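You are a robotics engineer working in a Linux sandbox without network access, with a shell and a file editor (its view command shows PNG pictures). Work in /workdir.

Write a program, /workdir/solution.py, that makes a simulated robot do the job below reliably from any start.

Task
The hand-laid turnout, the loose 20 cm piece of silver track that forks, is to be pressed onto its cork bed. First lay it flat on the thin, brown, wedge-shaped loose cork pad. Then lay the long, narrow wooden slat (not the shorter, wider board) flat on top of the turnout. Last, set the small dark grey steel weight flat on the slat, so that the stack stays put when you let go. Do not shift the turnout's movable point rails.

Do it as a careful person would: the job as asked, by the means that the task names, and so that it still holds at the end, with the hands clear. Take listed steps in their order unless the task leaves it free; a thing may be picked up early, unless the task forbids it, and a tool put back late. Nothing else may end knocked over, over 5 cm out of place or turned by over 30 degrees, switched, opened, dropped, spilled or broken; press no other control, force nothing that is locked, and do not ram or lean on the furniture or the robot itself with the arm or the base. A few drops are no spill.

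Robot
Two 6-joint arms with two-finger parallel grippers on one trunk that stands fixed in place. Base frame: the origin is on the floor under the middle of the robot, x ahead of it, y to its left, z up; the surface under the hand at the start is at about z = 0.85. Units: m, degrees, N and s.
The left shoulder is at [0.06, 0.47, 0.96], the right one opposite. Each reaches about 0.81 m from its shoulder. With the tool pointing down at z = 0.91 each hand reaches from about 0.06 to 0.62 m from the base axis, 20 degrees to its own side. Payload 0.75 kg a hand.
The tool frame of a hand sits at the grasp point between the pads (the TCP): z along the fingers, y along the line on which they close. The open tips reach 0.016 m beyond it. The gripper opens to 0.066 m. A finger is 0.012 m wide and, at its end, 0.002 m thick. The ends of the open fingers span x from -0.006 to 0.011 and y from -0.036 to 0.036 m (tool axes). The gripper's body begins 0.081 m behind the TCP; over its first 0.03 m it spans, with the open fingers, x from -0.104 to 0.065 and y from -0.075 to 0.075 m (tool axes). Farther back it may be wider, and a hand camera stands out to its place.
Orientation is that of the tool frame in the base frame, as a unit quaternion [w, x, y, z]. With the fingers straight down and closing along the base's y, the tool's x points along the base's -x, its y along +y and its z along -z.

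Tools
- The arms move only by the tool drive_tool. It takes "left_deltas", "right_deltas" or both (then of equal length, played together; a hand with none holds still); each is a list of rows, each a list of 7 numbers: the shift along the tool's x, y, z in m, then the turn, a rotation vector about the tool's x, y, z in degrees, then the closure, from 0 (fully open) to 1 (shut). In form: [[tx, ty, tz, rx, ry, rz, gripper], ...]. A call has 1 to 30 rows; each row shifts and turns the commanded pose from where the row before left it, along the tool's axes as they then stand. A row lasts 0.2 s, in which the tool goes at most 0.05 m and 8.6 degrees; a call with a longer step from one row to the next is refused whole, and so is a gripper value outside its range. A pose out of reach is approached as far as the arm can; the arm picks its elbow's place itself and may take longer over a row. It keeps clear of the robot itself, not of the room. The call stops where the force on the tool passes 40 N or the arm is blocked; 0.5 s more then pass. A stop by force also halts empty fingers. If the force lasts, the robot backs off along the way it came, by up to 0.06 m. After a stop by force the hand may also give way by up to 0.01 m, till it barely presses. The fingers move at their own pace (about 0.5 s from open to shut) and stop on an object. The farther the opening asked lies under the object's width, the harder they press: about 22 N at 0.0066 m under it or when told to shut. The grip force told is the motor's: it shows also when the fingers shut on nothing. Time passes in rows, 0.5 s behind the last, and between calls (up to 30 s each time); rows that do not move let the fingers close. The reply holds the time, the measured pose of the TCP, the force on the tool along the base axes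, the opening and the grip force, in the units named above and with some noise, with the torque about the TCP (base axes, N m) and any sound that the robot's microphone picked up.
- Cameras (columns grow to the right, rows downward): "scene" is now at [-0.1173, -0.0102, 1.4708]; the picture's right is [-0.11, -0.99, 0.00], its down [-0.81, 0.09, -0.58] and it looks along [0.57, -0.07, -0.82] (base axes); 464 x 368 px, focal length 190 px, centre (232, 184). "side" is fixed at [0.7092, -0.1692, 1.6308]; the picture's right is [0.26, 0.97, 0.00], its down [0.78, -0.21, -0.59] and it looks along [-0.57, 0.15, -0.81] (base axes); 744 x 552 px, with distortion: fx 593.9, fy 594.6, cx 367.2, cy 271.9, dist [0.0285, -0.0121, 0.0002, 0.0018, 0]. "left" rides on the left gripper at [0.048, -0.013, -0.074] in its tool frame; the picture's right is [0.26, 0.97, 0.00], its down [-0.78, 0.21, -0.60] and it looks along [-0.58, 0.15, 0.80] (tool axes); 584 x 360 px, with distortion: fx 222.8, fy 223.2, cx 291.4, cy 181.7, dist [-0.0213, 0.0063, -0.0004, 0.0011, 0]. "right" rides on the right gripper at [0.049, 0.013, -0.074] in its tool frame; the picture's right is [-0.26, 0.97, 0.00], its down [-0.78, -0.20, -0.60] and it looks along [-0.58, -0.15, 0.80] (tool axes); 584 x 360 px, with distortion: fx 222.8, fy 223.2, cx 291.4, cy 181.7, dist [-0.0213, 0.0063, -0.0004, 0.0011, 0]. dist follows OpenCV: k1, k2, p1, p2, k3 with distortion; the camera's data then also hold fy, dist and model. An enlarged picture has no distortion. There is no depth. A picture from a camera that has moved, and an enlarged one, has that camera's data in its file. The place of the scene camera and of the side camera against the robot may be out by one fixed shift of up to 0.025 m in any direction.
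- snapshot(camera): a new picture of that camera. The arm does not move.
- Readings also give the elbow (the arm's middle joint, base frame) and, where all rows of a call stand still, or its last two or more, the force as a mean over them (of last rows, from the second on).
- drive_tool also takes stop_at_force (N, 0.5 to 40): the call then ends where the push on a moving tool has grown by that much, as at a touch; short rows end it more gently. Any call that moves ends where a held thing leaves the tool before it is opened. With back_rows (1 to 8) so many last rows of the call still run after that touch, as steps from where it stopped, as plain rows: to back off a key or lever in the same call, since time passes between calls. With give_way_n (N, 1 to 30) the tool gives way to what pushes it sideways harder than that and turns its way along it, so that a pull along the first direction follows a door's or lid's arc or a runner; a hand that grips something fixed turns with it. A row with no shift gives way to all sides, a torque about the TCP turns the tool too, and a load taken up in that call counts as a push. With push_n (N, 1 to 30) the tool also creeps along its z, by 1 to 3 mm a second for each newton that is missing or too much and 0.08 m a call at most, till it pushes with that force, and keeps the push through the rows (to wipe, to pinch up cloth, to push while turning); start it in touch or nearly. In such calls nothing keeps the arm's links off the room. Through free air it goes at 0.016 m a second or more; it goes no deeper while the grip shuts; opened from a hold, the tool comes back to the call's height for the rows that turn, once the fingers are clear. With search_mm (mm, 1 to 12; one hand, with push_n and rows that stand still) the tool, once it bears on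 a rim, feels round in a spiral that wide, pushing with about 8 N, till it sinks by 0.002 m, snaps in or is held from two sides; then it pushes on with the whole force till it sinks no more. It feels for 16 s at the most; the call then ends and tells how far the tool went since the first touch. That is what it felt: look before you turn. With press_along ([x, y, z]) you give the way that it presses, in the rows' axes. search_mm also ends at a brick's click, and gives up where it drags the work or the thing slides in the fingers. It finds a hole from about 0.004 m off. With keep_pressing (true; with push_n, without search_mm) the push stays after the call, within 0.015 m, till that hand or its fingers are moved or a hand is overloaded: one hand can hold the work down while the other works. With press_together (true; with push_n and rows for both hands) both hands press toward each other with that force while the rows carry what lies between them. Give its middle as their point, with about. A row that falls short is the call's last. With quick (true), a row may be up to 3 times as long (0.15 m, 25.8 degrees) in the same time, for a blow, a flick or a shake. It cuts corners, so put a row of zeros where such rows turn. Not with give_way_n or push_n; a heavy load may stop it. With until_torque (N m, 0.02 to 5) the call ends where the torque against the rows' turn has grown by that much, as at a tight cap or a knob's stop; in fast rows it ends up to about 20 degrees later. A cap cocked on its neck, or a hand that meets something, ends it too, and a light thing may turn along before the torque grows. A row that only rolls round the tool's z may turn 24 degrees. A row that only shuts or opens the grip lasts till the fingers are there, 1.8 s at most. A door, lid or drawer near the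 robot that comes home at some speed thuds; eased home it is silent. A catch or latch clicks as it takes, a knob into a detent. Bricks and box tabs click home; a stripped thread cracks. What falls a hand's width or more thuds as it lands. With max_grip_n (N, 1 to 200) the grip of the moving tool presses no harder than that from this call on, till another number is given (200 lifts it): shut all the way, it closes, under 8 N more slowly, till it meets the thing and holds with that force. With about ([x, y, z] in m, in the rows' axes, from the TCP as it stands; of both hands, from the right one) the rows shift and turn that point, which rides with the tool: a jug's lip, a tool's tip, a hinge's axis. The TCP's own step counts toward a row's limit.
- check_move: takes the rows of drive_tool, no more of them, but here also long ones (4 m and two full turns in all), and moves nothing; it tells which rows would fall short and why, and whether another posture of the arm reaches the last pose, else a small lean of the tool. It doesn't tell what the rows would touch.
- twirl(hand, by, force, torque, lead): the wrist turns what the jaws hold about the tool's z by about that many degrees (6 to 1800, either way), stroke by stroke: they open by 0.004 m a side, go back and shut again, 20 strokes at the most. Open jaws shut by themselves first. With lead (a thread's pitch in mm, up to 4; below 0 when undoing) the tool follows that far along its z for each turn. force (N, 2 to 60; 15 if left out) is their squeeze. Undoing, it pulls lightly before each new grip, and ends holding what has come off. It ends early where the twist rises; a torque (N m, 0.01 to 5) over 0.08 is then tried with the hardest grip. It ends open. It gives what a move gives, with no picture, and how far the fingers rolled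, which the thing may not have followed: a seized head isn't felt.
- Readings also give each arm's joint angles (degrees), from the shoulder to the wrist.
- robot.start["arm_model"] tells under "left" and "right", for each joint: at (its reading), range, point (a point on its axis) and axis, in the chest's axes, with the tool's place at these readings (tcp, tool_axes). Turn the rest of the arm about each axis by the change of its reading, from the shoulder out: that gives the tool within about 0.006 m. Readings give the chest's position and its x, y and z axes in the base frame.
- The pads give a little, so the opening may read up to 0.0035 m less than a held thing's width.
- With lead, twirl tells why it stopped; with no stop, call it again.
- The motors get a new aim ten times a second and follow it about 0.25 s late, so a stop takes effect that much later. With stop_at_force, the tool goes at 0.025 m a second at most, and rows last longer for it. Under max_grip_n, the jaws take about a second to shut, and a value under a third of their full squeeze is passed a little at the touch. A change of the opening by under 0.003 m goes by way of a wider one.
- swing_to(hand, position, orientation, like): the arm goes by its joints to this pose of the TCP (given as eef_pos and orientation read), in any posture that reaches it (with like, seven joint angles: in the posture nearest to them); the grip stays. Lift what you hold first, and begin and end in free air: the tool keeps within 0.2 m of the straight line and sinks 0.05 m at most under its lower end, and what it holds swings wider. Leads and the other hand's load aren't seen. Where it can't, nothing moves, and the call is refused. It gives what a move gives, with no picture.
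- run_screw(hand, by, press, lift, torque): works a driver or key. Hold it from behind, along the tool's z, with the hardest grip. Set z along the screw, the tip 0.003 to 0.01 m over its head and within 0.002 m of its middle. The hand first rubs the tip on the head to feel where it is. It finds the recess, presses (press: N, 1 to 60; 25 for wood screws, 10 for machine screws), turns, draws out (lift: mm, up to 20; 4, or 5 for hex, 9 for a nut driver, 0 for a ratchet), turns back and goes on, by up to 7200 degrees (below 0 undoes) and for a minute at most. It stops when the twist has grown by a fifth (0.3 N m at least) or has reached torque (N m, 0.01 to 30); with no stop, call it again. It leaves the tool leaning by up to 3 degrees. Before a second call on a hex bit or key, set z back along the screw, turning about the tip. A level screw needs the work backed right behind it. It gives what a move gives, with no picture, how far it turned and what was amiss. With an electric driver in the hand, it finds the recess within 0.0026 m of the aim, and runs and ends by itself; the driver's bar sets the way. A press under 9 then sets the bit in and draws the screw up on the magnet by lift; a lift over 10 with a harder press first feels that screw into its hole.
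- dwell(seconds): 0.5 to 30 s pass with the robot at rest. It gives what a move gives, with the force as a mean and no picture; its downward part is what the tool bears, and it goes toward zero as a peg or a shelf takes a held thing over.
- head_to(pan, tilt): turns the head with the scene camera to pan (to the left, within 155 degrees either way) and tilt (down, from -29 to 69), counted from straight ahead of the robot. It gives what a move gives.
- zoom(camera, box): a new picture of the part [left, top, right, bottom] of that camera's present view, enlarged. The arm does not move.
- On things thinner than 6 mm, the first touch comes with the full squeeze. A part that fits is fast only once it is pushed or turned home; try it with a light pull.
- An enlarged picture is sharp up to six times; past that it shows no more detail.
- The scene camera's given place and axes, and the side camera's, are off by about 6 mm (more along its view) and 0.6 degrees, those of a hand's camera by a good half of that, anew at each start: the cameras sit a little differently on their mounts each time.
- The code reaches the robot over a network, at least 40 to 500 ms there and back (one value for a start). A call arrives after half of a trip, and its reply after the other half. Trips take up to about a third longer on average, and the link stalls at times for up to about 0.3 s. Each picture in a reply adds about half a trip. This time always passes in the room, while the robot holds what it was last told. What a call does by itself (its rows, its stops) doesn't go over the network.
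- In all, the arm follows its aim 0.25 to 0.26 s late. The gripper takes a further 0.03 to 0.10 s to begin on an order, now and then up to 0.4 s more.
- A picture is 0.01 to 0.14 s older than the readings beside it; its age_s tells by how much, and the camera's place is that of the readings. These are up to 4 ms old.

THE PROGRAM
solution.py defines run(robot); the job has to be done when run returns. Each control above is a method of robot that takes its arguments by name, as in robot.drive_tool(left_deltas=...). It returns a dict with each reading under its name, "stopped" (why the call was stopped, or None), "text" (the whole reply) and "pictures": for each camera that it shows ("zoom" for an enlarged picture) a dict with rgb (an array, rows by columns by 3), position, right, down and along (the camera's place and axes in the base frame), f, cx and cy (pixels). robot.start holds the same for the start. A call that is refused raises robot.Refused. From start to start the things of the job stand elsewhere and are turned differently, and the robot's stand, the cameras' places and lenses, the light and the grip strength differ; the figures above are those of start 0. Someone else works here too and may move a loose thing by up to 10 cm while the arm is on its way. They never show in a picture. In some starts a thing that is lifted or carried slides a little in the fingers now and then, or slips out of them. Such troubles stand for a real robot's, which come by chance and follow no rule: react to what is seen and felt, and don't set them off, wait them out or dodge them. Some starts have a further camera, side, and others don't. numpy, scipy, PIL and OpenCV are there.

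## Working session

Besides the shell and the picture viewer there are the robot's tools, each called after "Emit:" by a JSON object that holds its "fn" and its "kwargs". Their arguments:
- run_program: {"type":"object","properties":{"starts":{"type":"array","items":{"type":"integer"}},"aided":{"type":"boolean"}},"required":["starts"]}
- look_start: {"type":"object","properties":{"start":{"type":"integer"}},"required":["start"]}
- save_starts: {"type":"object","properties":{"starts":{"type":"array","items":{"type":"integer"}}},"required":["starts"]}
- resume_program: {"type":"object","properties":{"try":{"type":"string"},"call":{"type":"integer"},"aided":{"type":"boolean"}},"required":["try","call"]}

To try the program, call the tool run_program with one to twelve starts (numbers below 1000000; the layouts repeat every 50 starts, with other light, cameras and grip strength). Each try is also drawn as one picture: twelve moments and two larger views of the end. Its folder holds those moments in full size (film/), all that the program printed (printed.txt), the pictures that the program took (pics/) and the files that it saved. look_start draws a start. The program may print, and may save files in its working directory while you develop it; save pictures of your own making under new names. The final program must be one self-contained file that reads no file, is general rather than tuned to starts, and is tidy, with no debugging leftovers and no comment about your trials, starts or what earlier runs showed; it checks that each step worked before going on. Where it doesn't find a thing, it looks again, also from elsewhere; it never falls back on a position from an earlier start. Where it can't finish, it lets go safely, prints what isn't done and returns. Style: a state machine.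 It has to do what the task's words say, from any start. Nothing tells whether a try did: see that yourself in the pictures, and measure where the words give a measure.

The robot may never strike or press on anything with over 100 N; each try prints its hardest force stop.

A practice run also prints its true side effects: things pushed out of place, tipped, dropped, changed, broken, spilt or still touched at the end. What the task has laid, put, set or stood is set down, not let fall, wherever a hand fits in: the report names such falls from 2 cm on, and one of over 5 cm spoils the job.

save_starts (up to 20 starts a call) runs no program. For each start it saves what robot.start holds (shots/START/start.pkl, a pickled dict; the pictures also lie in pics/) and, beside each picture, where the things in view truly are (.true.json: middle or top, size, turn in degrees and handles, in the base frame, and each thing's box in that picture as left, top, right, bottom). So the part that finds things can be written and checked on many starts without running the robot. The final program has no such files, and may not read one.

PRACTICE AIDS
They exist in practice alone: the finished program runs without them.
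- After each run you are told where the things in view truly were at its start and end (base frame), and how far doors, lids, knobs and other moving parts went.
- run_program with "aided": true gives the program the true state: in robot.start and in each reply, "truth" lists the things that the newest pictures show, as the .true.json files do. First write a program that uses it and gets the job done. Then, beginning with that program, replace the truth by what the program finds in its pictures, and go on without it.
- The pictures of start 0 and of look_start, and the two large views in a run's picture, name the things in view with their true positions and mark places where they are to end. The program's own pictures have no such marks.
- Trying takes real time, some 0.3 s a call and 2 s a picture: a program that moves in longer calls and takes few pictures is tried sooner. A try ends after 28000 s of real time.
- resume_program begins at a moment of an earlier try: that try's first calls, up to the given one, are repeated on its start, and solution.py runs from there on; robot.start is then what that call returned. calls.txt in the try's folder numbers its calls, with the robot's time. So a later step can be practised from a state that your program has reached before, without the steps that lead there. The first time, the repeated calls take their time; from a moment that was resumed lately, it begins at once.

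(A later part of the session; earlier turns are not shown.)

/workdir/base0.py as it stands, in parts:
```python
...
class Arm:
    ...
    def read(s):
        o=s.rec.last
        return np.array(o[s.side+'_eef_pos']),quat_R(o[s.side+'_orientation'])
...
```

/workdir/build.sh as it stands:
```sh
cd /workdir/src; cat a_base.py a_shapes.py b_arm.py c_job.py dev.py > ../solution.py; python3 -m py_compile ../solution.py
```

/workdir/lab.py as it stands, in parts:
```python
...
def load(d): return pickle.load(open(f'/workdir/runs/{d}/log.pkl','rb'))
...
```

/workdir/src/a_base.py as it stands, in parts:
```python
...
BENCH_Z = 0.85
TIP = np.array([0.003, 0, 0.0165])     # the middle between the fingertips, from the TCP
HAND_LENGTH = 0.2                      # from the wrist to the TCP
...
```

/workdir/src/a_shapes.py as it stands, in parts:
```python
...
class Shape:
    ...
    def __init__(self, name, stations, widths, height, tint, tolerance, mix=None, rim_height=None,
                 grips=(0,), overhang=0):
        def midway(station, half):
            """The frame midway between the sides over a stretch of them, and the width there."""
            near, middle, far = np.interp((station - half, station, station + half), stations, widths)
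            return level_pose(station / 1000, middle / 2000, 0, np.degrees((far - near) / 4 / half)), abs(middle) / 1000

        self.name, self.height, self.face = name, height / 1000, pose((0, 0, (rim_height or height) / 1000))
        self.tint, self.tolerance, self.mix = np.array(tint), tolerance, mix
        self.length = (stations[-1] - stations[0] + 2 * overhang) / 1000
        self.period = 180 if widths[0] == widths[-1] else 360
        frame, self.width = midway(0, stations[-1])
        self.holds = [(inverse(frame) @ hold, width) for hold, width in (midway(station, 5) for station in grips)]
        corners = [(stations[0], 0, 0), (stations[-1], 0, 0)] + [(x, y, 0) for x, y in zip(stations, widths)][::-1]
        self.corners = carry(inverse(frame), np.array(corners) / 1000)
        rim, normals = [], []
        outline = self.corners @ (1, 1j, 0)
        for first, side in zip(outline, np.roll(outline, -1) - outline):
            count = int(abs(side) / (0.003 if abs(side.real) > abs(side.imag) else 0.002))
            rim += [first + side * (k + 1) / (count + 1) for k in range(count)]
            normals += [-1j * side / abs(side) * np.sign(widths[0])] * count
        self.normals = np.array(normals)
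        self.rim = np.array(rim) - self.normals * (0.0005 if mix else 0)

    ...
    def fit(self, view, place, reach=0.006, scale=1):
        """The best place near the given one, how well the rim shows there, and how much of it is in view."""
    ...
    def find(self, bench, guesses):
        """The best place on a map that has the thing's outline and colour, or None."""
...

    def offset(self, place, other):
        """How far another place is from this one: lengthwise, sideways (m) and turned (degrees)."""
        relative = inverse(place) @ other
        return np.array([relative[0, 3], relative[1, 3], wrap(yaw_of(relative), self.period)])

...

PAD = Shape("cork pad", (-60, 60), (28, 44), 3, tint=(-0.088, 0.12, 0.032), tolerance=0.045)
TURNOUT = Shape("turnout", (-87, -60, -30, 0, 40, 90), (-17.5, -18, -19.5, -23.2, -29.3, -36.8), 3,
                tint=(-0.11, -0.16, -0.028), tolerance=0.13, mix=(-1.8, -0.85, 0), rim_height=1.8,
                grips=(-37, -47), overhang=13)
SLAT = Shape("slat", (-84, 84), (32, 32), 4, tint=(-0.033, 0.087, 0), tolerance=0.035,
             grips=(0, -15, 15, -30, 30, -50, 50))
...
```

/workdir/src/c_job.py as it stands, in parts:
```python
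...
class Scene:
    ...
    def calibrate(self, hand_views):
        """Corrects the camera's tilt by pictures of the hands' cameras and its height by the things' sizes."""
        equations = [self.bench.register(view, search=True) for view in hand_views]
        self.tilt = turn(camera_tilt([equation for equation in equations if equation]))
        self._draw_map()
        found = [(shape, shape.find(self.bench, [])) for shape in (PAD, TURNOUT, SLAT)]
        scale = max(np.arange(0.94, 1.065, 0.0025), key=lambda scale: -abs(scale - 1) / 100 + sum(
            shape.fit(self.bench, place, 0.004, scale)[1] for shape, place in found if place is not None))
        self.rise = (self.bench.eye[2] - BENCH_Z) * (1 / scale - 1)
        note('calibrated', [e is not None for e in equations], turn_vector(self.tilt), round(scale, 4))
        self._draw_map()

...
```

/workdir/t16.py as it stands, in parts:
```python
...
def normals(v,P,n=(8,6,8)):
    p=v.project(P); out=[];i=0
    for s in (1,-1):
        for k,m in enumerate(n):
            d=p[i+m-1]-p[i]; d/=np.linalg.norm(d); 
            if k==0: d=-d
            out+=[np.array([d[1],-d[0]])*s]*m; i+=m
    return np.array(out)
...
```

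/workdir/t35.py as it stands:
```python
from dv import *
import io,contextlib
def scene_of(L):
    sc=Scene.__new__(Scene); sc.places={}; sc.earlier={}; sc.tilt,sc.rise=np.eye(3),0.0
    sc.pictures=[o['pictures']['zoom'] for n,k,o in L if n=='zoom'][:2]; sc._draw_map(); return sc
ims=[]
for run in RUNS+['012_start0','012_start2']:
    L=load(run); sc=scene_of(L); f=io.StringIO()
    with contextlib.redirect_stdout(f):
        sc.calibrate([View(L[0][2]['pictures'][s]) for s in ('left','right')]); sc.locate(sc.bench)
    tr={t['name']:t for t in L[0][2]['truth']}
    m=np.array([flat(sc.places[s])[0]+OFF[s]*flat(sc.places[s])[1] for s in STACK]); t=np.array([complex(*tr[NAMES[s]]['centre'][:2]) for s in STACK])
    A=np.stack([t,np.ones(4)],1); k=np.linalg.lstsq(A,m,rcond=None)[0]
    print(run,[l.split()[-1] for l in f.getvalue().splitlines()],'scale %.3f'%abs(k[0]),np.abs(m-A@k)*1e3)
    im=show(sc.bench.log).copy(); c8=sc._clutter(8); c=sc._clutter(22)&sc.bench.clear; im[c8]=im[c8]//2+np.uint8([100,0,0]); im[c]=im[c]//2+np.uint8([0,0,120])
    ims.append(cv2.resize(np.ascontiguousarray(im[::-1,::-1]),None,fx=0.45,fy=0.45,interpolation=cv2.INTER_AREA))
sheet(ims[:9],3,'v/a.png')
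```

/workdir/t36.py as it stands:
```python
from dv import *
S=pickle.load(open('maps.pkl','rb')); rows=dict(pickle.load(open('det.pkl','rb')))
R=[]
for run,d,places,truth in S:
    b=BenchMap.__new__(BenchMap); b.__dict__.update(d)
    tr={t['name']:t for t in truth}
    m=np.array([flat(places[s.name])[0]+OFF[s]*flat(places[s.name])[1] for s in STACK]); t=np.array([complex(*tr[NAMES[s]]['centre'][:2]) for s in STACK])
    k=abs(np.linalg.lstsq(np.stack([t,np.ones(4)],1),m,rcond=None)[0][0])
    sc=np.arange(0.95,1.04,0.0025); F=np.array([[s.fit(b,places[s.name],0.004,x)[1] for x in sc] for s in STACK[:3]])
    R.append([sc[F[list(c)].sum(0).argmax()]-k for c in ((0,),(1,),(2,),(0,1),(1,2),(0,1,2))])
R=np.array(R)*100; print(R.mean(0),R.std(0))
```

```bash
cd /workdir; python3 - <<'EOF'
p='src/a_shapes.py'; s=open(p).read()
s=s.replace("self.rim = np.array(rim) - self.normals * (0.0005 if mix else 0)","self.rim = np.array(rim) - 1j * self.normals.imag * fringe / 1000")
s=s.replace("                 grips=(0,), overhang=0):","                 fringe=0, grips=(0,), overhang=0):").replace("                grips=(-37, -47), overhang=13)","                fringe=0.5, grips=(-37, -47), overhang=13)")
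s=s.replace('''    def offset(self''','''    def apparent_size(self, bench):
        """How large the thing looks on a map, against its true size; None if it is not found."""
        place = self.find(bench, [])
        if place is not None:
            return max(np.arange(0.94, 1.062, 0.0025), key=lambda scale: self.fit(bench, place, 0.004, scale)[1])

    def offset(self''')
open(p,'w').write(s)
p='src/c_job.py'; s=open(p).read()
a=s.index("        found = [(shape, shape.find"); b=s.index("        self.rise = (self.bench.eye")
s=s[:a]+'''        scale = np.mean([shape.apparent_size(self.bench) or 1 for shape in (TURNOUT, SLAT)])
'''+s[b:]
open(p,'w').write(s)
p='src/a_base.py'; s=open(p).read()
s=s.replace("TIP = np.array([0.003, 0, 0.0165])     #","TIP = np.array([0.003, 0, 0.0157])     #")
open(p,'w').write(s)
EOF
python3 t36.py; python3 t35.py; sh build.sh
```

```text
[-0.96  0.34 -0.41 -0.33  0.04 -0.31] [0.75 0.23 0.31 0.8  0.24 0.47]
005_start3 ['0.80', '0.83', '1.02', '0.92', '0.87', '0.86', '0.85'] scale 1.001 [0.83 1.24 0.73 0.04]
006_start4 ['0.82', '0.85', '1.005', '0.90', '0.85', '0.85', '0.86'] scale 1.004 [1.26 1.17 0.97 1.03]
006_start5 ['0.79', '0.79', '1.0175', '0.89', '0.83', '0.82', '0.77'] scale 1.002 [0.76 1.09 0.64 0.49]
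006_start6 ['0.77', '0.79', '1.0187', '0.89', '0.83', '0.82', '0.79'] scale 1.003 [1.07 1.57 1.34 0.9 ]
006_start7 ['0.77', '0.78', '1.0225', '0.89', '0.84', '0.84', '0.84'] scale 1.003 [1.25 1.29 1.23 1.06]
006_start8 ['0.80', '0.75', '1.0312', '0.90', '0.87', '0.85', '0.85'] scale 1.002 [0.73 0.98 0.96 0.73]
006_start9 ['0.80', '0.76', '1.0225', '0.90', '0.84', '0.86', '0.85'] scale 1.002 [0.99 1.4  1.02 1.01]
006_start10 ['0.79', '0.75', '1.02', '0.91', '0.81', '0.86', '0.84'] scale 1.001 [0.12 0.93 1.55 1.05]
006_start11 ['0.82', '0.79', '1.0325', '0.89', '0.89', '0.86', '0.81'] scale 1.003 [0.54 1.02 1.   0.87]
006_start12 ['0.75', '0.74', '1.0237', '0.90', '0.84', '0.82', '0.78'] scale 1.001 [1.05 1.59 1.24 0.74]
006_start13 ['0.81', '0.78', '1.0187', '0.89', '0.85', '0.86', '0.82'] scale 1.007 [0.97 1.27 0.92 0.72]
006_start14 ['0.81', '0.81', '1.0137', '0.90', '0.85', '0.85', '0.86'] scale 0.998 [0.6  1.13 1.14 0.73]
006_start15 ['0.76', '0.78', '1.025', '0.91', '0.85', '0.83', '0.86'] scale 1.003 [0.83 1.71 1.36 0.61]
012_start0 ['0.80', '0.79', '1.0187', '0.90', '0.87', '0.83', '0.87'] scale 1.004 [0.57 1.25 0.96 0.46]
012_start2 ['0.82', '0.82', '1.0112', '0.90', '0.83', '0.86', '0.81'] scale 0.997 [0.67 1.17 1.28 0.75]
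```

```bash
cd /workdir; sed -i 's/PAD = Shape("cork pad", (-60, 60), (28, 44), 3,/PAD = Shape("cork pad", (-59.5, 59.5), (27.5, 43.5), 3,/' src/a_shapes.py; python3 t35.py | cut -c1-90 | head -6; sh build.sh; cat > sm.py <<'EOF'
# one-line summary per try of a run
import sys,glob,pickle,re,numpy as np
N={'hand-laid turnout':'T','cork turnout pad':'P','wooden slat':'S','steel gluing weight':'W'}
for d in sorted(glob.glob(f'runs/{sys.argv[1]}_start*'),key=lambda d:int(d.split('start')[1])):
    try: L=pickle.load(open(d+'/log.pkl','rb'))
    except Exception as e: print(d,'no log'); continue
    cur={}; first={}; bl=[]
    for n,k,o in L:
        for t in o.get('truth') or []:
            cur[t['name']]=t; first.setdefault(t['name'],t)
            if t['name']=='point blades': bl.append(t['now'])
    tr=open(d+'/trace.txt').read(); out=d[5:]+' calls %d carries %d'%(len(L),tr.count('PLAN'))
    if cur:
        g={v:cur[k] for k,v in N.items()}
        def fr(k):
            yaw=g[k]['yaw']+{'T':86.85,'P':3.8}.get(k,0); h=np.exp(1j*np.radians(yaw)); return complex(*g[k]['centre'][:2])-h*{'T':(0.08-7.24j)/1e3,'P':3.81j/1e3}.get(k,0),h
        for a,b in ('PT','TS','SW'):
            (p,h),(q,h2)=fr(a),fr(b); e=(q-p)/h*1e3; ang=np.angle(h2/h,deg=True); ang=ang if b=='T' else (ang+90)%180-90
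            out+=' %s(%.0f %.1f %.0f z%.0f)'%(b,e.real,e.imag,ang,g[b]['centre'][2]*1e3)
        out+=' padmove %.0f blades %s/%s'%(1e3*np.linalg.norm(np.subtract(g['P']['centre'],first['cork turnout pad']['centre'])),bl[-1] if bl else None,max(map(abs,bl)) if bl else None)
    print(out,'|','; '.join(m[0]+' '+m[1][:60] for m in re.findall(r'(\d+)\s+[\d.]+ TROUBLE (.*)',tr)),'| regfail',tr.count('failed True'),'EXC' if 'Traceback' in tr else '')
EOF
```

```text
005_start3 ['0.80', '0.83', '1.02', '0.92', '0.87', '0.86', '0.90'] scale 1.001 [0.83 1.23
006_start4 ['0.82', '0.85', '1.005', '0.90', '0.85', '0.85', '0.87'] scale 1.004 [1.32 1.2
006_start5 ['0.79', '0.79', '1.0175', '0.89', '0.83', '0.82', '0.84'] scale 1.002 [0.74 1.
006_start6 ['0.77', '0.79', '1.0187', '0.89', '0.83', '0.82', '0.86'] scale 1.003 [1.02 1.
006_start7 ['0.77', '0.78', '1.0225', '0.89', '0.84', '0.84', '0.88'] scale 1.003 [1.21 1.
006_start8 ['0.80', '0.75', '1.0312', '0.90', '0.87', '0.85', '0.88'] scale 1.002 [0.7  0.
```

Emit:
{"fn": "run_program", "kwargs": {"starts": [0,1,3,4,5,7,8,9,10,11,12,13], "aided": true}}

```text
start 0: the program ran to its end; ended at 227 s after 143 calls; force stops 0; side effects: none; picture: runs/013_start0/film.png
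truly, at the start (base frame, m): hand-laid turnout middle [0.309, -0.06, 0.851], turned -90.0 degrees; cork turnout pad middle [0.403, -0.261, 0.851], turned -115.0 degrees; wooden slat middle [0.411, 0.111, 0.852], turned -118.0 degrees; steel gluing weight middle [0.227, 0.066, 0.86], turned -136.0 degrees; point blades middle [0.276, -0.052, 0.852], turned to 0.0 degrees (shut 0.0, open 1.0); sanding block middle [0.485, 0.275, 0.865], turned -86.0 degrees; tie stub middle [0.535, 0.074, 0.851], turned -40.0 degrees; glue spreader middle [0.56, 0.08, 0.852], turned -90.0 degrees; scrap of sandpaper middle [0.57, 0.026, 0.852]; track cleaning block middle [0.565, 0.28, 0.859], turned -82.0 degrees; needle file middle [0.579, -0.089, 0.851], turned -55.0 degrees; basswood tie board middle [0.472, -0.38, 0.851], turned -90.0 degrees; spool of solder middle [0.548, 0.38, 0.866], turned -90.0 degrees; nippers handle middle [0.674, 0.12, 0.857], turned to -0.0 degrees (shut 0.0, open 56.0); yellow foam shim middle [0.671, -0.041, 0.851], turned -90.0 degrees; offcut of ties middle [0.515, 0.46, 0.851], turned -75.0 degrees
truly, at the end (base frame, m): hand-laid turnout middle [0.39, -0.264, 0.854], turned 161.0 degrees; cork turnout pad middle [0.403, -0.262, 0.851], turned -115.0 degrees; wooden slat middle [0.395, -0.266, 0.858], turned -112.0 degrees; steel gluing weight middle [0.396, -0.265, 0.87], turned -112.0 degrees; art brush middle [0.34, -0.535, 0.855], turned -2.0 degrees; point blades middle [0.409, -0.235, 0.855], turned to 0.1 degrees (shut 0.0, open 1.0); tie stain jar lid middle [0.34, -0.61, 0.895], turned -90.0 degrees; basswood tie board middle [0.472, -0.38, 0.851], turned -90.0 degrees; sanding block middle [0.485, 0.275, 0.865], turned -86.0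 degrees; pencil middle [0.465, 0.5, 0.854], turned -87.0 degrees; tie stain jar middle [0.34, -0.61, 0.874], turned -90.0 degrees; spool of solder middle [0.548, 0.38, 0.866], turned -90.0 degrees; teaspoon middle [0.24, -0.65, 0.857], turned -85.0 degrees; track cleaning block middle [0.565, 0.28, 0.859], turned -82.0 degrees; tumbler middle [0.44, -0.65, 0.896], turned -90.0 degrees; sponge middle [0.54, -0.58, 0.866]
truly, parts that move: point blades turns from 0 (shut) to 1 (open) degrees: 0 at the start, 0 to 0.2 on the way, 0.1 at the end; nippers handle turns from 0 (shut) to 56 (open) degrees: -0 at the start, -0 to -0 on the way, -0 at the end; throw bar slides from 0 (shut) to 2 (open) mm: 0 at the start, 0 to 0.3 on the way, 0.3 at the end
Done: turnout on the cork pad, slat on the turnout, weight on the slat.

start 1: the program ran to its end; ended at 667 s after 385 calls; force stops 0; side effects: none; picture: runs/013_start1/film.png
truly, at the start (base frame, m): hand-laid turnout middle [0.359, -0.01, 0.851], turned -90.0 degrees; cork turnout pad middle [0.454, -0.094, 0.851], turned 156.0 degrees; wooden slat middle [0.422, 0.186, 0.852], turned -27.0 degrees; steel gluing weight middle [0.441, 0.077, 0.86], turned 9.0 degrees; throw bar middle [0.273, 0.001, 0.851], slid to 0.0 (shut 0.0, open 0.002); point blades middle [0.326, -0.002, 0.852], turned to 0.0 degrees (shut 0.0, open 1.0); sanding block middle [0.535, 0.325, 0.865], turned -86.0 degrees; tie stub middle [0.585, 0.124, 0.851], turned -40.0 degrees; glue spreader middle [0.61, 0.13, 0.852], turned -90.0 degrees; track cleaning block middle [0.615, 0.33, 0.859], turned -82.0 degrees; scrap of sandpaper middle [0.62, 0.076, 0.852]; spool of solder middle [0.598, 0.43, 0.866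], turned -90.0 degrees; offcut of ties middle [0.565, 0.51, 0.851], turned -75.0 degrees; pencil middle [0.515, 0.55, 0.854], turned -87.0 degrees; nippers handle middle [0.724, 0.17, 0.857], turned to -0.0 degrees (shut 0.0, open 56.0); needle file middle [0.629, -0.039, 0.851], turned -55.0 degrees
truly, at the end (base frame, m): hand-laid turnout middle [0.458, -0.084, 0.854], turned 73.0 degrees; cork turnout pad middle [0.454, -0.093, 0.851], turned 156.0 degrees; wooden slat middle [0.457, -0.091, 0.858], turned 159.0 degrees; steel gluing weight middle [0.318, 0.017, 0.86], turned 1.0 degrees; tie stain jar lid middle [0.39, -0.56, 0.895], turned -90.0 degrees; art brush middle [0.39, -0.485, 0.855], turned -2.0 degrees; tie stain jar middle [0.39, -0.56, 0.874], turned -90.0 degrees; teaspoon middle [0.29, -0.6, 0.857], turned -85.0 degrees; basswood tie board middle [0.522, -0.33, 0.851], turned -90.0 degrees; sanding block middle [0.535, 0.325, 0.865], turned -86.0 degrees; tumbler middle [0.49, -0.6, 0.896], turned -90.0 degrees; paper cup middle [0.39, -0.69, 0.906], turned -90.0 degrees; pencil middle [0.515, 0.55, 0.854], turned -87.0 degrees; offcut of ties middle [0.565, 0.51, 0.851], turned -75.0 degrees; spool of solder middle [0.598, 0.43, 0.866], turned -90.0 degrees; point blades middle [0.487, -0.101, 0.855], turned to 0.0 degrees (shut 0.0, open 1.0)
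truly, parts that move: throw bar slides from 0 (shut) to 2 (open) mm: 0 at the start, 0 to 0 on the way, 0 at the end; point blades turns from 0 (shut) to 1 (open) degrees: 0 at the start, 0 to 0 on the way, 0 at the end; nippers handle turns from 0 (shut) to 56 (open) degrees: -0 at the start, -0 to -0 on the way, -0 at the end
set_down: left arm: stopped in row 1 (left hand): the held thing left the tool; the commanded pose is now the measured one
transport: the slat is not where it was
transport: the slat is not where it was
transport: the slat is not where it was
transport: the slat is not where it was
transport: the slat is not where it was
transport: the slat is not where it was
transport: the slat is not where it was
transport: the slat is not where it was
Not done: the weight is not seen lying on the slat.

start 3: the program ran to its end; ended at 181 s after 100 calls; force stops 0; side effects: none; picture: runs/013_start3/film.png
truly, at the start (base frame, m): hand-laid turnout middle [0.309, 0.04, 0.851], turned -90.0 degrees; cork turnout pad middle [0.302, -0.117, 0.851], turned 75.0 degrees; wooden slat middle [0.477, 0.077, 0.852], turned 104.0 degrees; steel gluing weight middle [0.215, 0.106, 0.86], turned 127.0 degrees; point blades middle [0.276, 0.048, 0.852], turned to 0.0 degrees (shut 0.0, open 1.0); throw bar middle [0.223, 0.052, 0.851], slid to 0.0 (shut 0.0, open 0.002); basswood tie board middle [0.472, -0.28, 0.851], turned -90.0 degrees; dried glue flake middle [0.576, -0.016, 0.85], turned -90.0 degrees; needle file middle [0.579, 0.012, 0.851], turned -55.0 degrees; glue spreader middle [0.56, 0.18, 0.852], turned -90.0 degrees; scrap of sandpaper middle [0.57, 0.126, 0.852]; sanding block middle [0.485, 0.375, 0.865], turned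 -86.0 degrees; black plastic chip middle [0.677, 0.002, 0.851], turned -90.0 degrees; white styrene chip middle [0.662, 0.047, 0.851], turned -90.0 degrees; yellow foam shim middle [0.671, 0.059, 0.851], turned -90.0 degrees; track cleaning block middle [0.565, 0.38, 0.859], turned -82.0 degrees
truly, at the end (base frame, m): hand-laid turnout middle [0.314, -0.118, 0.854], turned -8.0 degrees; cork turnout pad middle [0.305, -0.117, 0.851], turned 75.0 degrees; wooden slat middle [0.305, -0.119, 0.858], turned 78.0 degrees; steel gluing weight middle [0.305, -0.118, 0.87], turned 78.0 degrees; tie stain jar lid middle [0.34, -0.51, 0.895], turned -90.0 degrees; art brush middle [0.34, -0.435, 0.855], turned -2.0 degrees; tie stain jar middle [0.34, -0.51, 0.874], turned -90.0 degrees; throw bar middle [0.291, -0.201, 0.854], slid to 0.0 (shut 0.0, open 0.002); teaspoon middle [0.24, -0.55, 0.857], turned -85.0 degrees; sanding block middle [0.485, 0.375, 0.865], turned -86.0 degrees; point blades middle [0.301, -0.15, 0.855], turned to 0.0 degrees (shut 0.0, open 1.0); tumbler middle [0.44, -0.55, 0.896], turned -90.0 degrees; basswood tie board middle [0.472, -0.28, 0.851], turned -90.0 degrees; paper cup middle [0.34, -0.64, 0.906], turned -90.0 degrees; sponge middle [0.54, -0.48, 0.866]; track cleaning block middle [0.565, 0.38, 0.859], turned -82.0 degrees
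truly, parts that move: point blades turns from 0 (shut) to 1 (open) degrees: 0 at the start, 0 to 0 on the way, 0 at the end; throw bar slides from 0 (shut) to 2 (open) mm: 0 at the start, 0 to 0 on the way, 0 at the end; nippers handle turns from 0 (shut) to 56 (open) degrees: -0 at the start, -0 to -0 on the way, -0 at the end
Done: turnout on the cork pad, slat on the turnout, weight on the slat.

start 4: the program ran to its end; ended at 647 s after 363 calls; force stops 8, the hardest at 40 N; side effects: none; picture: runs/013_start4/film.png
truly, at the start (base frame, m): hand-laid turnout middle [0.409, 0.04, 0.851], turned -90.0 degrees; cork turnout pad middle [0.336, -0.061, 0.851], turned 45.0 degrees; wooden slat middle [0.458, 0.274, 0.852], turned 98.0 degrees; steel gluing weight middle [0.438, 0.107, 0.86], turned 42.0 degrees; throw bar middle [0.323, 0.052, 0.851], slid to 0.0 (shut 0.0, open 0.002); point blades middle [0.376, 0.048, 0.852], turned to 0.0 degrees (shut 0.0, open 1.0); basswood tie board middle [0.572, -0.28, 0.851], turned -90.0 degrees; needle file middle [0.679, 0.012, 0.851], turned -55.0 degrees; sanding block middle [0.585, 0.375, 0.865], turned -86.0 degrees; tie stub middle [0.635, 0.174, 0.851], turned -40.0 degrees
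truly, at the end (base frame, m): hand-laid turnout middle [0.348, -0.065, 0.854], turned -38.0 degrees; cork turnout pad middle [0.336, -0.062, 0.851], turned 45.0 degrees; wooden slat middle [0.465, 0.267, 0.852], turned 97.0 degrees; steel gluing weight middle [0.438, 0.107, 0.86], turned 42.0 degrees; tie stain jar lid middle [0.44, -0.51, 0.895], turned -90.0 degrees; art brush middle [0.44, -0.435, 0.855], turned -2.0 degrees; tie stain jar middle [0.44, -0.51, 0.874], turned -90.0 degrees; teaspoon middle [0.34, -0.55, 0.857], turned -85.0 degrees; throw bar middle [0.286, -0.125, 0.854], slid to 0.0 (shut 0.0, open 0.002); point blades middle [0.321, -0.086, 0.855], turned to 0.0 degrees (shut 0.0, open 1.0); paper cup middle [0.44, -0.64, 0.906], turned -90.0 degrees; sanding block middle [0.585, 0.375, 0.865], turned -86.0 degrees; tumbler middle [0.54, -0.55, 0.896], turned -90.0 degrees; basswood tie board middle [0.572, -0.28, 0.851], turned -90.0 degrees
truly, parts that move: throw bar slides from 0 (shut) to 2 (open) mm: 0 at the start, 0 to 0 on the way, 0 at the end; point blades turns from 0 (shut) to 1 (open) degrees: 0 at the start, 0 to 0 on the way, 0 at the end; nippers handle turns from 0 (shut) to 56 (open) degrees: -0 at the start, -0 to -0 on the way, -0 at the end
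grasp: the turnout is not properly between the fingers
transport: left arm: stopped in row 3 (left hand): the force on the tool passed its limit at 40 N (the readings are from after the stop); the commanded pose is now the measured one
transport: left arm: stopped in row 3 (left hand): the force on the tool passed its limit at 40 N (the readings are from after the stop); the commanded pose is now the measured one
transport: left arm: stopped in row 2 (left hand): the force on the tool passed its limit at 40 N (the readings are from after the stop); the commanded pose is now the measured one
transport: left arm: stopped in row 2 (left hand): the force on the tool passed its limit at 40 N (the readings are from after the stop); the commanded pose is now the measured one
transport: left arm: stopped in row 2 (left hand): the force on the tool passed its limit at 40 N (the readings are from after the stop); the commanded pose is now the measured one
transport: left arm: stopped in row 2 (left hand): the force on the tool passed its limit at 40 N (the readings are from after the stop); the commanded pose is now the measured one
transport: left arm: stopped in row 3 (left hand): the force on the tool passed its limit at 40 N (the readings are from after the stop); the commanded pose is now the measured one
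transport: left arm: stopped in row 2 (left hand): the force on the tool passed its limit at 40 N (the readings are from after the stop); the commanded pose is now the measured one
Not done: the slat is not seen lying on the turnout.
Not done: the weight is not seen lying on the slat.

start 5: the program ran to its end; ended at 226 s after 131 calls; force stops 0; side effects: none; picture: runs/013_start5/film.png
truly, at the start (base frame, m): hand-laid turnout middle [0.359, -0.06, 0.851], turned -90.0 degrees; cork turnout pad middle [0.366, -0.191, 0.851], turned -11.0 degrees; wooden slat middle [0.395, 0.201, 0.852], turned 123.0 degrees; steel gluing weight middle [0.288, 0.06, 0.86], turned 4.0 degrees; point blades middle [0.326, -0.052, 0.852], turned to 0.0 degrees (shut 0.0, open 1.0); sanding block middle [0.535, 0.275, 0.865], turned -86.0 degrees; tie stub middle [0.585, 0.074, 0.851], turned -40.0 degrees; glue spreader middle [0.61, 0.08, 0.852], turned -90.0 degrees; track cleaning block middle [0.615, 0.28, 0.859], turned -82.0 degrees; scrap of sandpaper middle [0.62, 0.026, 0.852]; basswood tie board middle [0.522, -0.38, 0.851], turned -90.0 degrees; needle file middle [0.629, -0.088, 0.851], turned -55.0 degrees; spool of solder middle [0.598, 0.38, 0.866], turned -90.0 degrees; offcut of ties middle [0.565, 0.46, 0.851], turned -75.0 degrees; nippers handle middle [0.724, 0.12, 0.857], turned to -0.0 degrees (shut 0.0, open 56.0); pencil middle [0.515, 0.5, 0.854], turned -87.0 degrees
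truly, at the end (base frame, m): hand-laid turnout middle [0.366, -0.205, 0.854], turned -94.0 degrees; cork turnout pad middle [0.365, -0.193, 0.851], turned -11.0 degrees; wooden slat middle [0.361, -0.197, 0.858], turned -7.0 degrees; steel gluing weight middle [0.364, -0.196, 0.87], turned -7.0 degrees; point blades middle [0.334, -0.195, 0.855], turned to 0.0 degrees (shut 0.0, open 1.0); art brush middle [0.39, -0.535, 0.855], turned -2.0 degrees; tie stain jar lid middle [0.39, -0.61, 0.895], turned -90.0 degrees; tie stain jar middle [0.39, -0.61, 0.874], turned -90.0 degrees; basswood tie board middle [0.522, -0.38, 0.851], turned -90.0 degrees; sanding block middle [0.535, 0.275, 0.865], turned -86.0 degrees; pencil middle [0.515, 0.5, 0.854], turned -87.0 degrees; teaspoon middle [0.29, -0.65, 0.857], turned -85.0 degrees; offcut of ties middle [0.565, 0.46, 0.851], turned -75.0 degrees; spool of solder middle [0.598, 0.38, 0.866], turned -90.0 degrees; tumbler middle [0.49, -0.65, 0.896], turned -90.0 degrees; offcut of ties middle [0.58, 0.495, 0.851], turned -35.0 degrees
truly, parts that move: point blades turns from 0 (shut) to 1 (open) degrees: 0 at the start, 0 to 0 on the way, 0 at the end; nippers handle turns from 0 (shut) to 56 (open) degrees: -0 at the start, -0 to -0 on the way, -0 at the end; throw bar slides from 0 (shut) to 2 (open) mm: 0 at the start, 0 to 0 on the way, 0 at the end
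Done: turnout on the cork pad, slat on the turnout, weight on the slat.

start 7: the program ran to its end; ended at 283 s after 161 calls; force stops 0; side effects: none; picture: runs/013_start7/film.png
truly, at the start (base frame, m): hand-laid turnout middle [0.359, -0.01, 0.851], turned -90.0 degrees; cork turnout pad middle [0.315, -0.157, 0.851], turned -140.0 degrees; wooden slat middle [0.398, 0.222, 0.852], turned 5.0 degrees; steel gluing weight middle [0.493, 0.05, 0.86], turned -14.0 degrees; throw bar middle [0.273, 0.002, 0.851], slid to 0.0 (shut 0.0, open 0.002); point blades middle [0.326, -0.002, 0.852], turned to 0.0 degrees (shut 0.0, open 1.0); sanding block middle [0.535, 0.325, 0.865], turned -86.0 degrees; glue spreader middle [0.61, 0.13, 0.852], turned -90.0 degrees; scrap of sandpaper middle [0.62, 0.076, 0.852]; basswood tie board middle [0.522, -0.33, 0.851], turned -90.0 degrees; needle file middle [0.629, -0.038, 0.851], turned -55.0 degrees; dried glue flake middle [0.626, -0.066, 0.85], turned -90.0 degrees
truly, at the end (base frame, m): hand-laid turnout middle [0.306, -0.151, 0.854], turned 137.0 degrees; cork turnout pad middle [0.315, -0.157, 0.851], turned -140.0 degrees; wooden slat middle [0.314, -0.153, 0.858], turned -136.0 degrees; steel gluing weight middle [0.314, -0.153, 0.87], turned -136.0 degrees; tie stain jar lid middle [0.39, -0.56, 0.895], turned -90.0 degrees; art brush middle [0.39, -0.485, 0.855], turned -2.0 degrees; tie stain jar middle [0.39, -0.56, 0.874], turned -90.0 degrees; point blades middle [0.335, -0.132, 0.855], turned to 0.0 degrees (shut 0.0, open 1.0); teaspoon middle [0.29, -0.6, 0.857], turned -85.0 degrees; basswood tie board middle [0.522, -0.33, 0.851], turned -90.0 degrees; sanding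 block middle [0.535, 0.325, 0.865], turned -86.0 degrees; tumbler middle [0.49, -0.6, 0.896], turned -90.0 degrees; paper cup middle [0.39, -0.69, 0.906], turned -90.0 degrees; pencil middle [0.515, 0.55, 0.854], turned -87.0 degrees; offcut of ties middle [0.565, 0.51, 0.851], turned -75.0 degrees; spool of solder middle [0.598, 0.43, 0.866], turned -90.0 degrees
truly, parts that move: throw bar slides from 0 (shut) to 2 (open) mm: 0 at the start, 0 to 0 on the way, 0 at the end; point blades turns from 0 (shut) to 1 (open) degrees: 0 at the start, 0 to 0 on the way, 0 at the end; nippers handle turns from 0 (shut) to 56 (open) degrees: -0 at the start, -0 to -0 on the way, -0 at the end
Done: turnout on the cork pad, slat on the turnout, weight on the slat.

start 8: the program ran to its end; ended at 312 s after 183 calls; force stops 0; side effects: none; picture: runs/013_start8/film.png
truly, at the start (base frame, m): hand-laid turnout middle [0.359, 0.04, 0.851], turned -90.0 degrees; cork turnout pad middle [0.406, -0.148, 0.851], turned -92.0 degrees; wooden slat middle [0.414, 0.251, 0.852], turned 0.0 degrees; steel gluing weight middle [0.336, 0.131, 0.86], turned 21.0 degrees; point blades middle [0.326, 0.048, 0.852], turned to 0.0 degrees (shut 0.0, open 1.0); throw bar middle [0.273, 0.052, 0.851], slid to 0.0 (shut 0.0, open 0.002); sanding block middle [0.535, 0.375, 0.865], turned -86.0 degrees; glue spreader middle [0.61, 0.18, 0.852], turned -90.0 degrees; scrap of sandpaper middle [0.62, 0.126, 0.852]; track cleaning block middle [0.615, 0.38, 0.859], turned -82.0 degrees; needle file middle [0.629, 0.012, 0.851], turned -55.0 degrees; basswood tie board middle [0.522, -0.28, 0.851], turned -90.0 degrees; nippers handle middle [0.724, 0.22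, 0.857], turned to -0.0 degrees (shut 0.0, open 56.0); white styrene chip middle [0.712, 0.047, 0.851], turned -90.0 degrees; yellow foam shim middle [0.721, 0.059, 0.851], turned -90.0 degrees; spool of solder middle [0.598, 0.48, 0.866], turned -90.0 degrees
truly, at the end (base frame, m): hand-laid turnout middle [0.396, -0.151, 0.854], turned -175.0 degrees; cork turnout pad middle [0.406, -0.148, 0.851], turned -92.0 degrees; wooden slat middle [0.402, -0.149, 0.858], turned 92.0 degrees; steel gluing weight middle [0.403, -0.15, 0.87], turned -88.0 degrees; tie stain jar lid middle [0.39, -0.51, 0.895], turned -90.0 degrees; art brush middle [0.39, -0.435, 0.855], turned -2.0 degrees; tie stain jar middle [0.39, -0.51, 0.874], turned -90.0 degrees; teaspoon middle [0.29, -0.55, 0.857], turned -85.0 degrees; paper cup middle [0.39, -0.64, 0.906], turned -90.0 degrees; sanding block middle [0.535, 0.375, 0.865], turned -86.0 degrees; tumbler middle [0.49, -0.55, 0.896], turned -90.0 degrees; basswood tie board middle [0.522, -0.28, 0.851], turned -90.0 degrees; point blades middle [0.401, -0.118, 0.855], turned to 0.0 degrees (shut 0.0, open 1.0); throw bar middle [0.4, -0.065, 0.854], slid to 0.0 (shut 0.0, open 0.002); sponge middle [0.59, -0.48, 0.866]; pencil middle [0.515, 0.6, 0.854], turned -87.0 degrees
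truly, parts that move: point blades turns from 0 (shut) to 1 (open) degrees: 0 at the start, 0 to 0 on the way, 0 at the end; throw bar slides from 0 (shut) to 2 (open) mm: 0 at the start, 0 to 0 on the way, 0 at the end; nippers handle turns from 0 (shut) to 56 (open) degrees: -0 at the start, -0 to -0 on the way, -0 at the end
approach: the turnout is not where it was
Done: turnout on the cork pad, slat on the turnout, weight on the slat.

start 9: the program ran to its end; ended at 274 s after 172 calls; force stops 0; side effects: none; picture: runs/013_start9/film.png
truly, at the start (base frame, m): hand-laid turnout middle [0.359, -0.06, 0.851], turned -90.0 degrees; cork turnout pad middle [0.437, -0.16, 0.851], turned 76.0 degrees; wooden slat middle [0.427, 0.237, 0.852], turned -102.0 degrees; steel gluing weight middle [0.3, 0.151, 0.86], turned 91.0 degrees; throw bar middle [0.273, -0.048, 0.851], slid to 0.0 (shut 0.0, open 0.002); point blades middle [0.326, -0.052, 0.852], turned to 0.0 degrees (shut 0.0, open 1.0); sanding block middle [0.535, 0.275, 0.865], turned -86.0 degrees; tie stub middle [0.585, 0.074, 0.851], turned -40.0 degrees; glue spreader middle [0.61, 0.08, 0.852], turned -90.0 degrees; track cleaning block middle [0.615, 0.28, 0.859], turned -82.0 degrees; scrap of sandpaper middle [0.62, 0.026, 0.852]; needle file middle [0.629, -0.088, 0.851], turned -55.0 degrees; dried glue flake middle [0.626, -0.116, 0.85], turned -90.0 degrees; spool of solder middle [0.598, 0.38, 0.866], turned -90.0 degrees; basswood tie board middle [0.522, -0.38, 0.851], turned -90.0 degrees
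truly, at the end (base frame, m): hand-laid turnout middle [0.448, -0.155, 0.854], turned -7.0 degrees; cork turnout pad middle [0.437, -0.16, 0.851], turned 76.0 degrees; wooden slat middle [0.439, -0.155, 0.858], turned -101.0 degrees; steel gluing weight middle [0.44, -0.155, 0.87], turned 79.0 degrees; throw bar middle [0.426, -0.238, 0.854], slid to 0.0 (shut 0.0, open 0.002); art brush middle [0.39, -0.535, 0.855], turned -2.0 degrees; tie stain jar lid middle [0.39, -0.61, 0.895], turned -90.0 degrees; point blades middle [0.436, -0.187, 0.855], turned to 0.0 degrees (shut 0.0, open 1.0); tie stain jar middle [0.39, -0.61, 0.874], turned -90.0 degrees; basswood tie board middle [0.522, -0.38, 0.851], turned -90.0 degrees; sanding block middle [0.535, 0.275, 0.865], turned -86.0 degrees; pencil middle [0.515, 0.5, 0.854], turned -87.0 degrees; teaspoon middle [0.29, -0.65, 0.857], turned -85.0 degrees; spool of solder middle [0.598, 0.38, 0.866], turned -90.0 degrees; tumbler middle [0.49, -0.65, 0.896], turned -90.0 degrees; track cleaning block middle [0.615, 0.28, 0.859], turned -82.0 degrees
truly, parts that move: throw bar slides from 0 (shut) to 2 (open) mm: 0 at the start, 0 to 0 on the way, 0 at the end; point blades turns from 0 (shut) to 1 (open) degrees: 0 at the start, 0 to 0 on the way, 0 at the end; nippers handle turns from 0 (shut) to 56 (open) degrees: -0 at the start, -0 to -0 on the way, -0 at the end
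approach: the turnout is not where it was
Done: turnout on the cork pad, slat on the turnout, weight on the slat.

start 10: the program ran to its end; ended at 397 s after 250 calls; force stops 0; side effects: cork pad was pushed out of place; picture: runs/013_start10/film.png
truly, at the start (base frame, m): hand-laid turnout middle [0.359, 0.04, 0.851], turned -90.0 degrees; cork turnout pad middle [0.455, -0.035, 0.851], turned -16.0 degrees; wooden slat middle [0.435, 0.172, 0.852], turned 4.0 degrees; steel gluing weight middle [0.36, 0.259, 0.86], turned 65.0 degrees; throw bar middle [0.273, 0.051, 0.851], slid to 0.0 (shut 0.0, open 0.002); point blades middle [0.326, 0.048, 0.852], turned to 0.0 degrees (shut 0.0, open 1.0); sanding block middle [0.535, 0.375, 0.865], turned -86.0 degrees; track cleaning block middle [0.615, 0.38, 0.859], turned -82.0 degrees; glue spreader middle [0.61, 0.18, 0.852], turned -90.0 degrees; spool of solder middle [0.598, 0.48, 0.866], turned -90.0 degrees; basswood tie board middle [0.522, -0.28, 0.851], turned -90.0 degrees; pencil middle [0.515, 0.6, 0.854], turned -87.0 degrees; scrap of sandpaper middle [0.62, 0.126, 0.852]; dried glue flake middle [0.626, -0.016, 0.85], turned -90.0 degrees; needle file middle [0.629, 0.011, 0.851], turned -55.0 degrees; art brush middle [0.39, -0.435, 0.855], turned -2.0 degrees
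truly, at the end (base frame, m): hand-laid turnout middle [0.451, -0.125, 0.854], turned -125.0 degrees; cork turnout pad middle [0.456, -0.116, 0.851], turned -42.0 degrees; wooden slat middle [0.452, -0.116, 0.858], turned -34.0 degrees; steel gluing weight middle [0.454, -0.118, 0.87], turned -35.0 degrees; tie stain jar lid middle [0.39, -0.51, 0.895], turned -90.0 degrees; art brush middle [0.39, -0.435, 0.855], turned -2.0 degrees; tie stain jar middle [0.39, -0.51, 0.874], turned -90.0 degrees; teaspoon middle [0.29, -0.55, 0.857], turned -85.0 degrees; sanding block middle [0.535, 0.375, 0.865], turned -86.0 degrees; paper cup middle [0.39, -0.64, 0.906], turned -90.0 degrees; tumbler middle [0.49, -0.55, 0.896], turned -90.0 degrees; basswood tie board middle [0.522, -0.28, 0.851], turned -90.0 degrees; point blades middle [0.428, -0.1, 0.855], turned to 0.0 degrees (shut 0.0, open 1.0); throw bar middle [0.387, -0.068, 0.854], slid to 0.0 (shut 0.0, open 0.002); sponge middle [0.59, -0.48, 0.866]; pencil middle [0.515, 0.6, 0.854], turned -87.0 degrees
truly, parts that move: throw bar slides from 0 (shut) to 2 (open) mm: 0 at the start, 0 to 0.1 on the way, 0 at the end; point blades turns from 0 (shut) to 1 (open) degrees: 0 at the start, 0 to 0.1 on the way, 0 at the end; nippers handle turns from 0 (shut) to 56 (open) degrees: -0 at the start, -0 to -0 on the way, -0 at the end
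transport: the cork pad is not where it was
transport: right arm: stopped in row 10 (right hand): the held thing left the tool; the commanded pose is now the measured one
approach: the slat is not where it was
transport: right arm: stopped in row 7 (right hand): the held thing left the tool; the commanded pose is now the measured one
Done: turnout on the cork pad, slat on the turnout, weight on the slat.

start 11: the program ran to its end; ended at 293 s after 180 calls; force stops 0; side effects: none; picture: runs/013_start11/film.png
truly, at the start (base frame, m): hand-laid turnout middle [0.309, -0.01, 0.851], turned -90.0 degrees; cork turnout pad middle [0.295, -0.114, 0.851], turned 2.0 degrees; wooden slat middle [0.417, 0.205, 0.852], turned 168.0 degrees; steel gluing weight middle [0.265, 0.197, 0.86], turned -25.0 degrees; point blades middle [0.276, -0.002, 0.852], turned to 0.0 degrees (shut 0.0, open 1.0); sanding block middle [0.485, 0.325, 0.865], turned -86.0 degrees; track cleaning block middle [0.565, 0.33, 0.859], turned -82.0 degrees; glue spreader middle [0.56, 0.13, 0.852], turned -90.0 degrees; spool of solder middle [0.548, 0.43, 0.866], turned -90.0 degrees; needle file middle [0.579, -0.039, 0.851], turned -55.0 degrees; scrap of sandpaper middle [0.57, 0.076, 0.852]; offcut of ties middle [0.515, 0.51, 0.851], turned -75.0 degrees; basswood tie board middle [0.472, -0.33, 0.851], turned -90.0 degrees; pencil middle [0.465, 0.55, 0.854], turned -87.0 degrees; nippers handle middle [0.674, 0.17, 0.857], turned to -0.0 degrees (shut 0.0, open 56.0); offcut of ties middle [0.53, 0.545, 0.851], turned -35.0 degrees
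truly, at the end (base frame, m): hand-laid turnout middle [0.298, -0.126, 0.854], turned -81.0 degrees; cork turnout pad middle [0.295, -0.117, 0.851], turned 2.0 degrees; wooden slat middle [0.295, -0.118, 0.858], turned -173.0 degrees; steel gluing weight middle [0.295, -0.117, 0.87], turned 6.0 degrees; art brush middle [0.34, -0.485, 0.855], turned -2.0 degrees; tie stain jar lid middle [0.34, -0.56, 0.895], turned -90.0 degrees; tie stain jar middle [0.34, -0.56, 0.874], turned -90.0 degrees; basswood tie board middle [0.472, -0.33, 0.851], turned -90.0 degrees; sanding block middle [0.485, 0.325, 0.865], turned -86.0 degrees; point blades middle [0.264, -0.123, 0.855], turned to 0.0 degrees (shut 0.0, open 1.0); throw bar middle [0.212, -0.129, 0.854], slid to 0.0 (shut 0.0, open 0.002); teaspoon middle [0.24, -0.6, 0.857], turned -85.0 degrees; tumbler middle [0.44, -0.6, 0.896], turned -90.0 degrees; pencil middle [0.465, 0.55, 0.854], turned -87.0 degrees; paper cup middle [0.34, -0.69, 0.906], turned -90.0 degrees; spool of solder middle [0.548, 0.43, 0.866], turned -90.0 degrees
truly, parts that move: point blades turns from 0 (shut) to 1 (open) degrees: 0 at the start, 0 to 0 on the way, 0 at the end; nippers handle turns from 0 (shut) to 56 (open) degrees: -0 at the start, -0 to -0 on the way, -0 at the end; throw bar slides from 0 (shut) to 2 (open) mm: 0 at the start, 0 to 0 on the way, 0 at the end
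approach: the turnout is not where it was
Done: turnout on the cork pad, slat on the turnout, weight on the slat.

start 12: the program ran to its end; ended at 376 s after 228 calls; force stops 0; side effects: none; picture: runs/013_start12/film.png
truly, at the start (base frame, m): hand-laid turnout middle [0.309, -0.06, 0.851], turned -90.0 degrees; cork turnout pad middle [0.248, -0.216, 0.851], turned 82.0 degrees; wooden slat middle [0.398, 0.151, 0.852], turned -171.0 degrees; steel gluing weight middle [0.357, 0.083, 0.86], turned -30.0 degrees; point blades middle [0.276, -0.052, 0.852], turned to 0.0 degrees (shut 0.0, open 1.0); tie stub middle [0.535, 0.074, 0.851], turned -40.0 degrees; sanding block middle [0.485, 0.275, 0.865], turned -86.0 degrees; glue spreader middle [0.56, 0.08, 0.852], turned -90.0 degrees; scrap of sandpaper middle [0.57, 0.026, 0.852]; basswood tie board middle [0.472, -0.38, 0.851], turned -90.0 degrees; dried glue flake middle [0.576, -0.116, 0.85], turned -90.0 degrees; needle file middle [0.579, -0.088, 0.851], turned -55.0 degrees; track cleaning block middle [0.565, 0.28, 0.859], turned -82.0 degrees; art brush middle [0.34, -0.535, 0.855], turned -2.0 degrees; nippers handle middle [0.674, 0.12, 0.857], turned to -0.0 degrees (shut 0.0, open 56.0); spool of solder middle [0.548, 0.38, 0.866], turned -90.0 degrees
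truly, at the end (base frame, m): hand-laid turnout middle [0.259, -0.212, 0.854], turned -1.0 degrees; cork turnout pad middle [0.248, -0.215, 0.851], turned 83.0 degrees; wooden slat middle [0.25, -0.21, 0.858], turned 86.0 degrees; steel gluing weight middle [0.25, -0.211, 0.87], turned -94.0 degrees; throw bar middle [0.247, -0.298, 0.854], slid to 0.0 (shut 0.0, open 0.002); point blades middle [0.251, -0.246, 0.855], turned to 0.0 degrees (shut 0.0, open 1.0); art brush middle [0.34, -0.535, 0.855], turned -2.0 degrees; tie stain jar lid middle [0.34, -0.61, 0.895], turned -90.0 degrees; basswood tie board middle [0.472, -0.38, 0.851], turned -90.0 degrees; sanding block middle [0.485, 0.275, 0.865], turned -86.0 degrees; tie stain jar middle [0.34, -0.61, 0.874], turned -90.0 degrees; pencil middle [0.465, 0.5, 0.854], turned -87.0 degrees; spool of solder middle [0.548, 0.38, 0.866], turned -90.0 degrees; teaspoon middle [0.24, -0.65, 0.857], turned -85.0 degrees; tumbler middle [0.44, -0.65, 0.896], turned -90.0 degrees; track cleaning block middle [0.565, 0.28, 0.859], turned -82.0 degrees
truly, parts that move: point blades turns from 0 (shut) to 1 (open) degrees: 0 at the start, 0 to 0 on the way, 0 at the end; nippers handle turns from 0 (shut) to 56 (open) degrees: -0 at the start, -0 to -0 on the way, -0 at the end; throw bar slides from 0 (shut) to 2 (open) mm: 0 at the start, 0 to 0 on the way, 0 at the end
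transport: left arm: stopped in row 13 (left hand): the held thing left the tool; the commanded pose is now the measured one
transport: left arm: stopped in row 8 (left hand): the held thing left the tool; the commanded pose is now the measured one
transport: right arm: stopped in row 1 (right hand): the held thing left the tool; the commanded pose is now the measured one
transport: right arm: stopped in row 11 (right hand): the held thing left the tool; the commanded pose is now the measured one
Done: turnout on the cork pad, slat on the turnout, weight on the slat.

start 13: the program ran to its end; ended at 298 s after 163 calls; force stops 0; side effects: none; picture: runs/013_start13/film.png
truly, at the start (base frame, m): hand-laid turnout middle [0.359, -0.01, 0.851], turned -90.0 degrees; cork turnout pad middle [0.371, -0.11, 0.851], turned 36.0 degrees; wooden slat middle [0.504, 0.13, 0.852], turned 124.0 degrees; steel gluing weight middle [0.369, 0.118, 0.86], turned 108.0 degrees; point blades middle [0.326, -0.002, 0.852], turned to 0.0 degrees (shut 0.0, open 1.0); throw bar middle [0.273, 0.002, 0.851], slid to 0.0 (shut 0.0, open 0.002); tie stub middle [0.585, 0.124, 0.851], turned -40.0 degrees; sanding block middle [0.535, 0.325, 0.865], turned -86.0 degrees; glue spreader middle [0.61, 0.13, 0.852], turned -90.0 degrees; scrap of sandpaper middle [0.62, 0.076, 0.852]; needle file middle [0.629, -0.038, 0.851], turned -55.0 degrees; track cleaning block middle [0.615, 0.33, 0.859], turned -82.0 degrees; dried glue flake middle [0.626, -0.066, 0.85], turned -90.0 degrees; basswood tie board middle [0.522, -0.33, 0.851], turned -90.0 degrees; nippers handle middle [0.724, 0.17, 0.857], turned to -0.0 degrees (shut 0.0, open 56.0); white styrene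 chip middle [0.712, -0.003, 0.851], turned -90.0 degrees
truly, at the end (base frame, m): hand-laid turnout middle [0.383, -0.116, 0.854], turned -48.0 degrees; cork turnout pad middle [0.372, -0.111, 0.851], turned 36.0 degrees; wooden slat middle [0.376, -0.112, 0.858], turned 39.0 degrees; steel gluing weight middle [0.375, -0.112, 0.87], turned 39.0 degrees; tie stain jar lid middle [0.39, -0.56, 0.895], turned -90.0 degrees; art brush middle [0.39, -0.485, 0.855], turned -2.0 degrees; throw bar middle [0.312, -0.165, 0.854], slid to 0.0 (shut 0.0, open 0.002); tie stain jar middle [0.39, -0.56, 0.874], turned -90.0 degrees; point blades middle [0.353, -0.133, 0.855], turned to 0.0 degrees (shut 0.0, open 1.0); teaspoon middle [0.29, -0.6, 0.857], turned -85.0 degrees; basswood tie board middle [0.522, -0.33, 0.851], turned -90.0 degrees; sanding block middle [0.535, 0.325, 0.865], turned -86.0 degrees; tumbler middle [0.49, -0.6, 0.896], turned -90.0 degrees; paper cup middle [0.39, -0.69, 0.906], turned -90.0 degrees; pencil middle [0.515, 0.55, 0.854], turned -87.0 degrees; spool of solder middle [0.598, 0.43, 0.866], turned -90.0 degrees
truly, parts that move: point blades turns from 0 (shut) to 1 (open) degrees: 0 at the start, 0 to 0 on the way, 0 at the end; throw bar slides from 0 (shut) to 2 (open) mm: 0 at the start, 0 to 0 on the way, 0 at the end; nippers handle turns from 0 (shut) to 56 (open) degrees: -0 at the start, -0 to -0 on the way, -0 at the end
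Done: turnout on the cork pad, slat on the turnout, weight on the slat.
```

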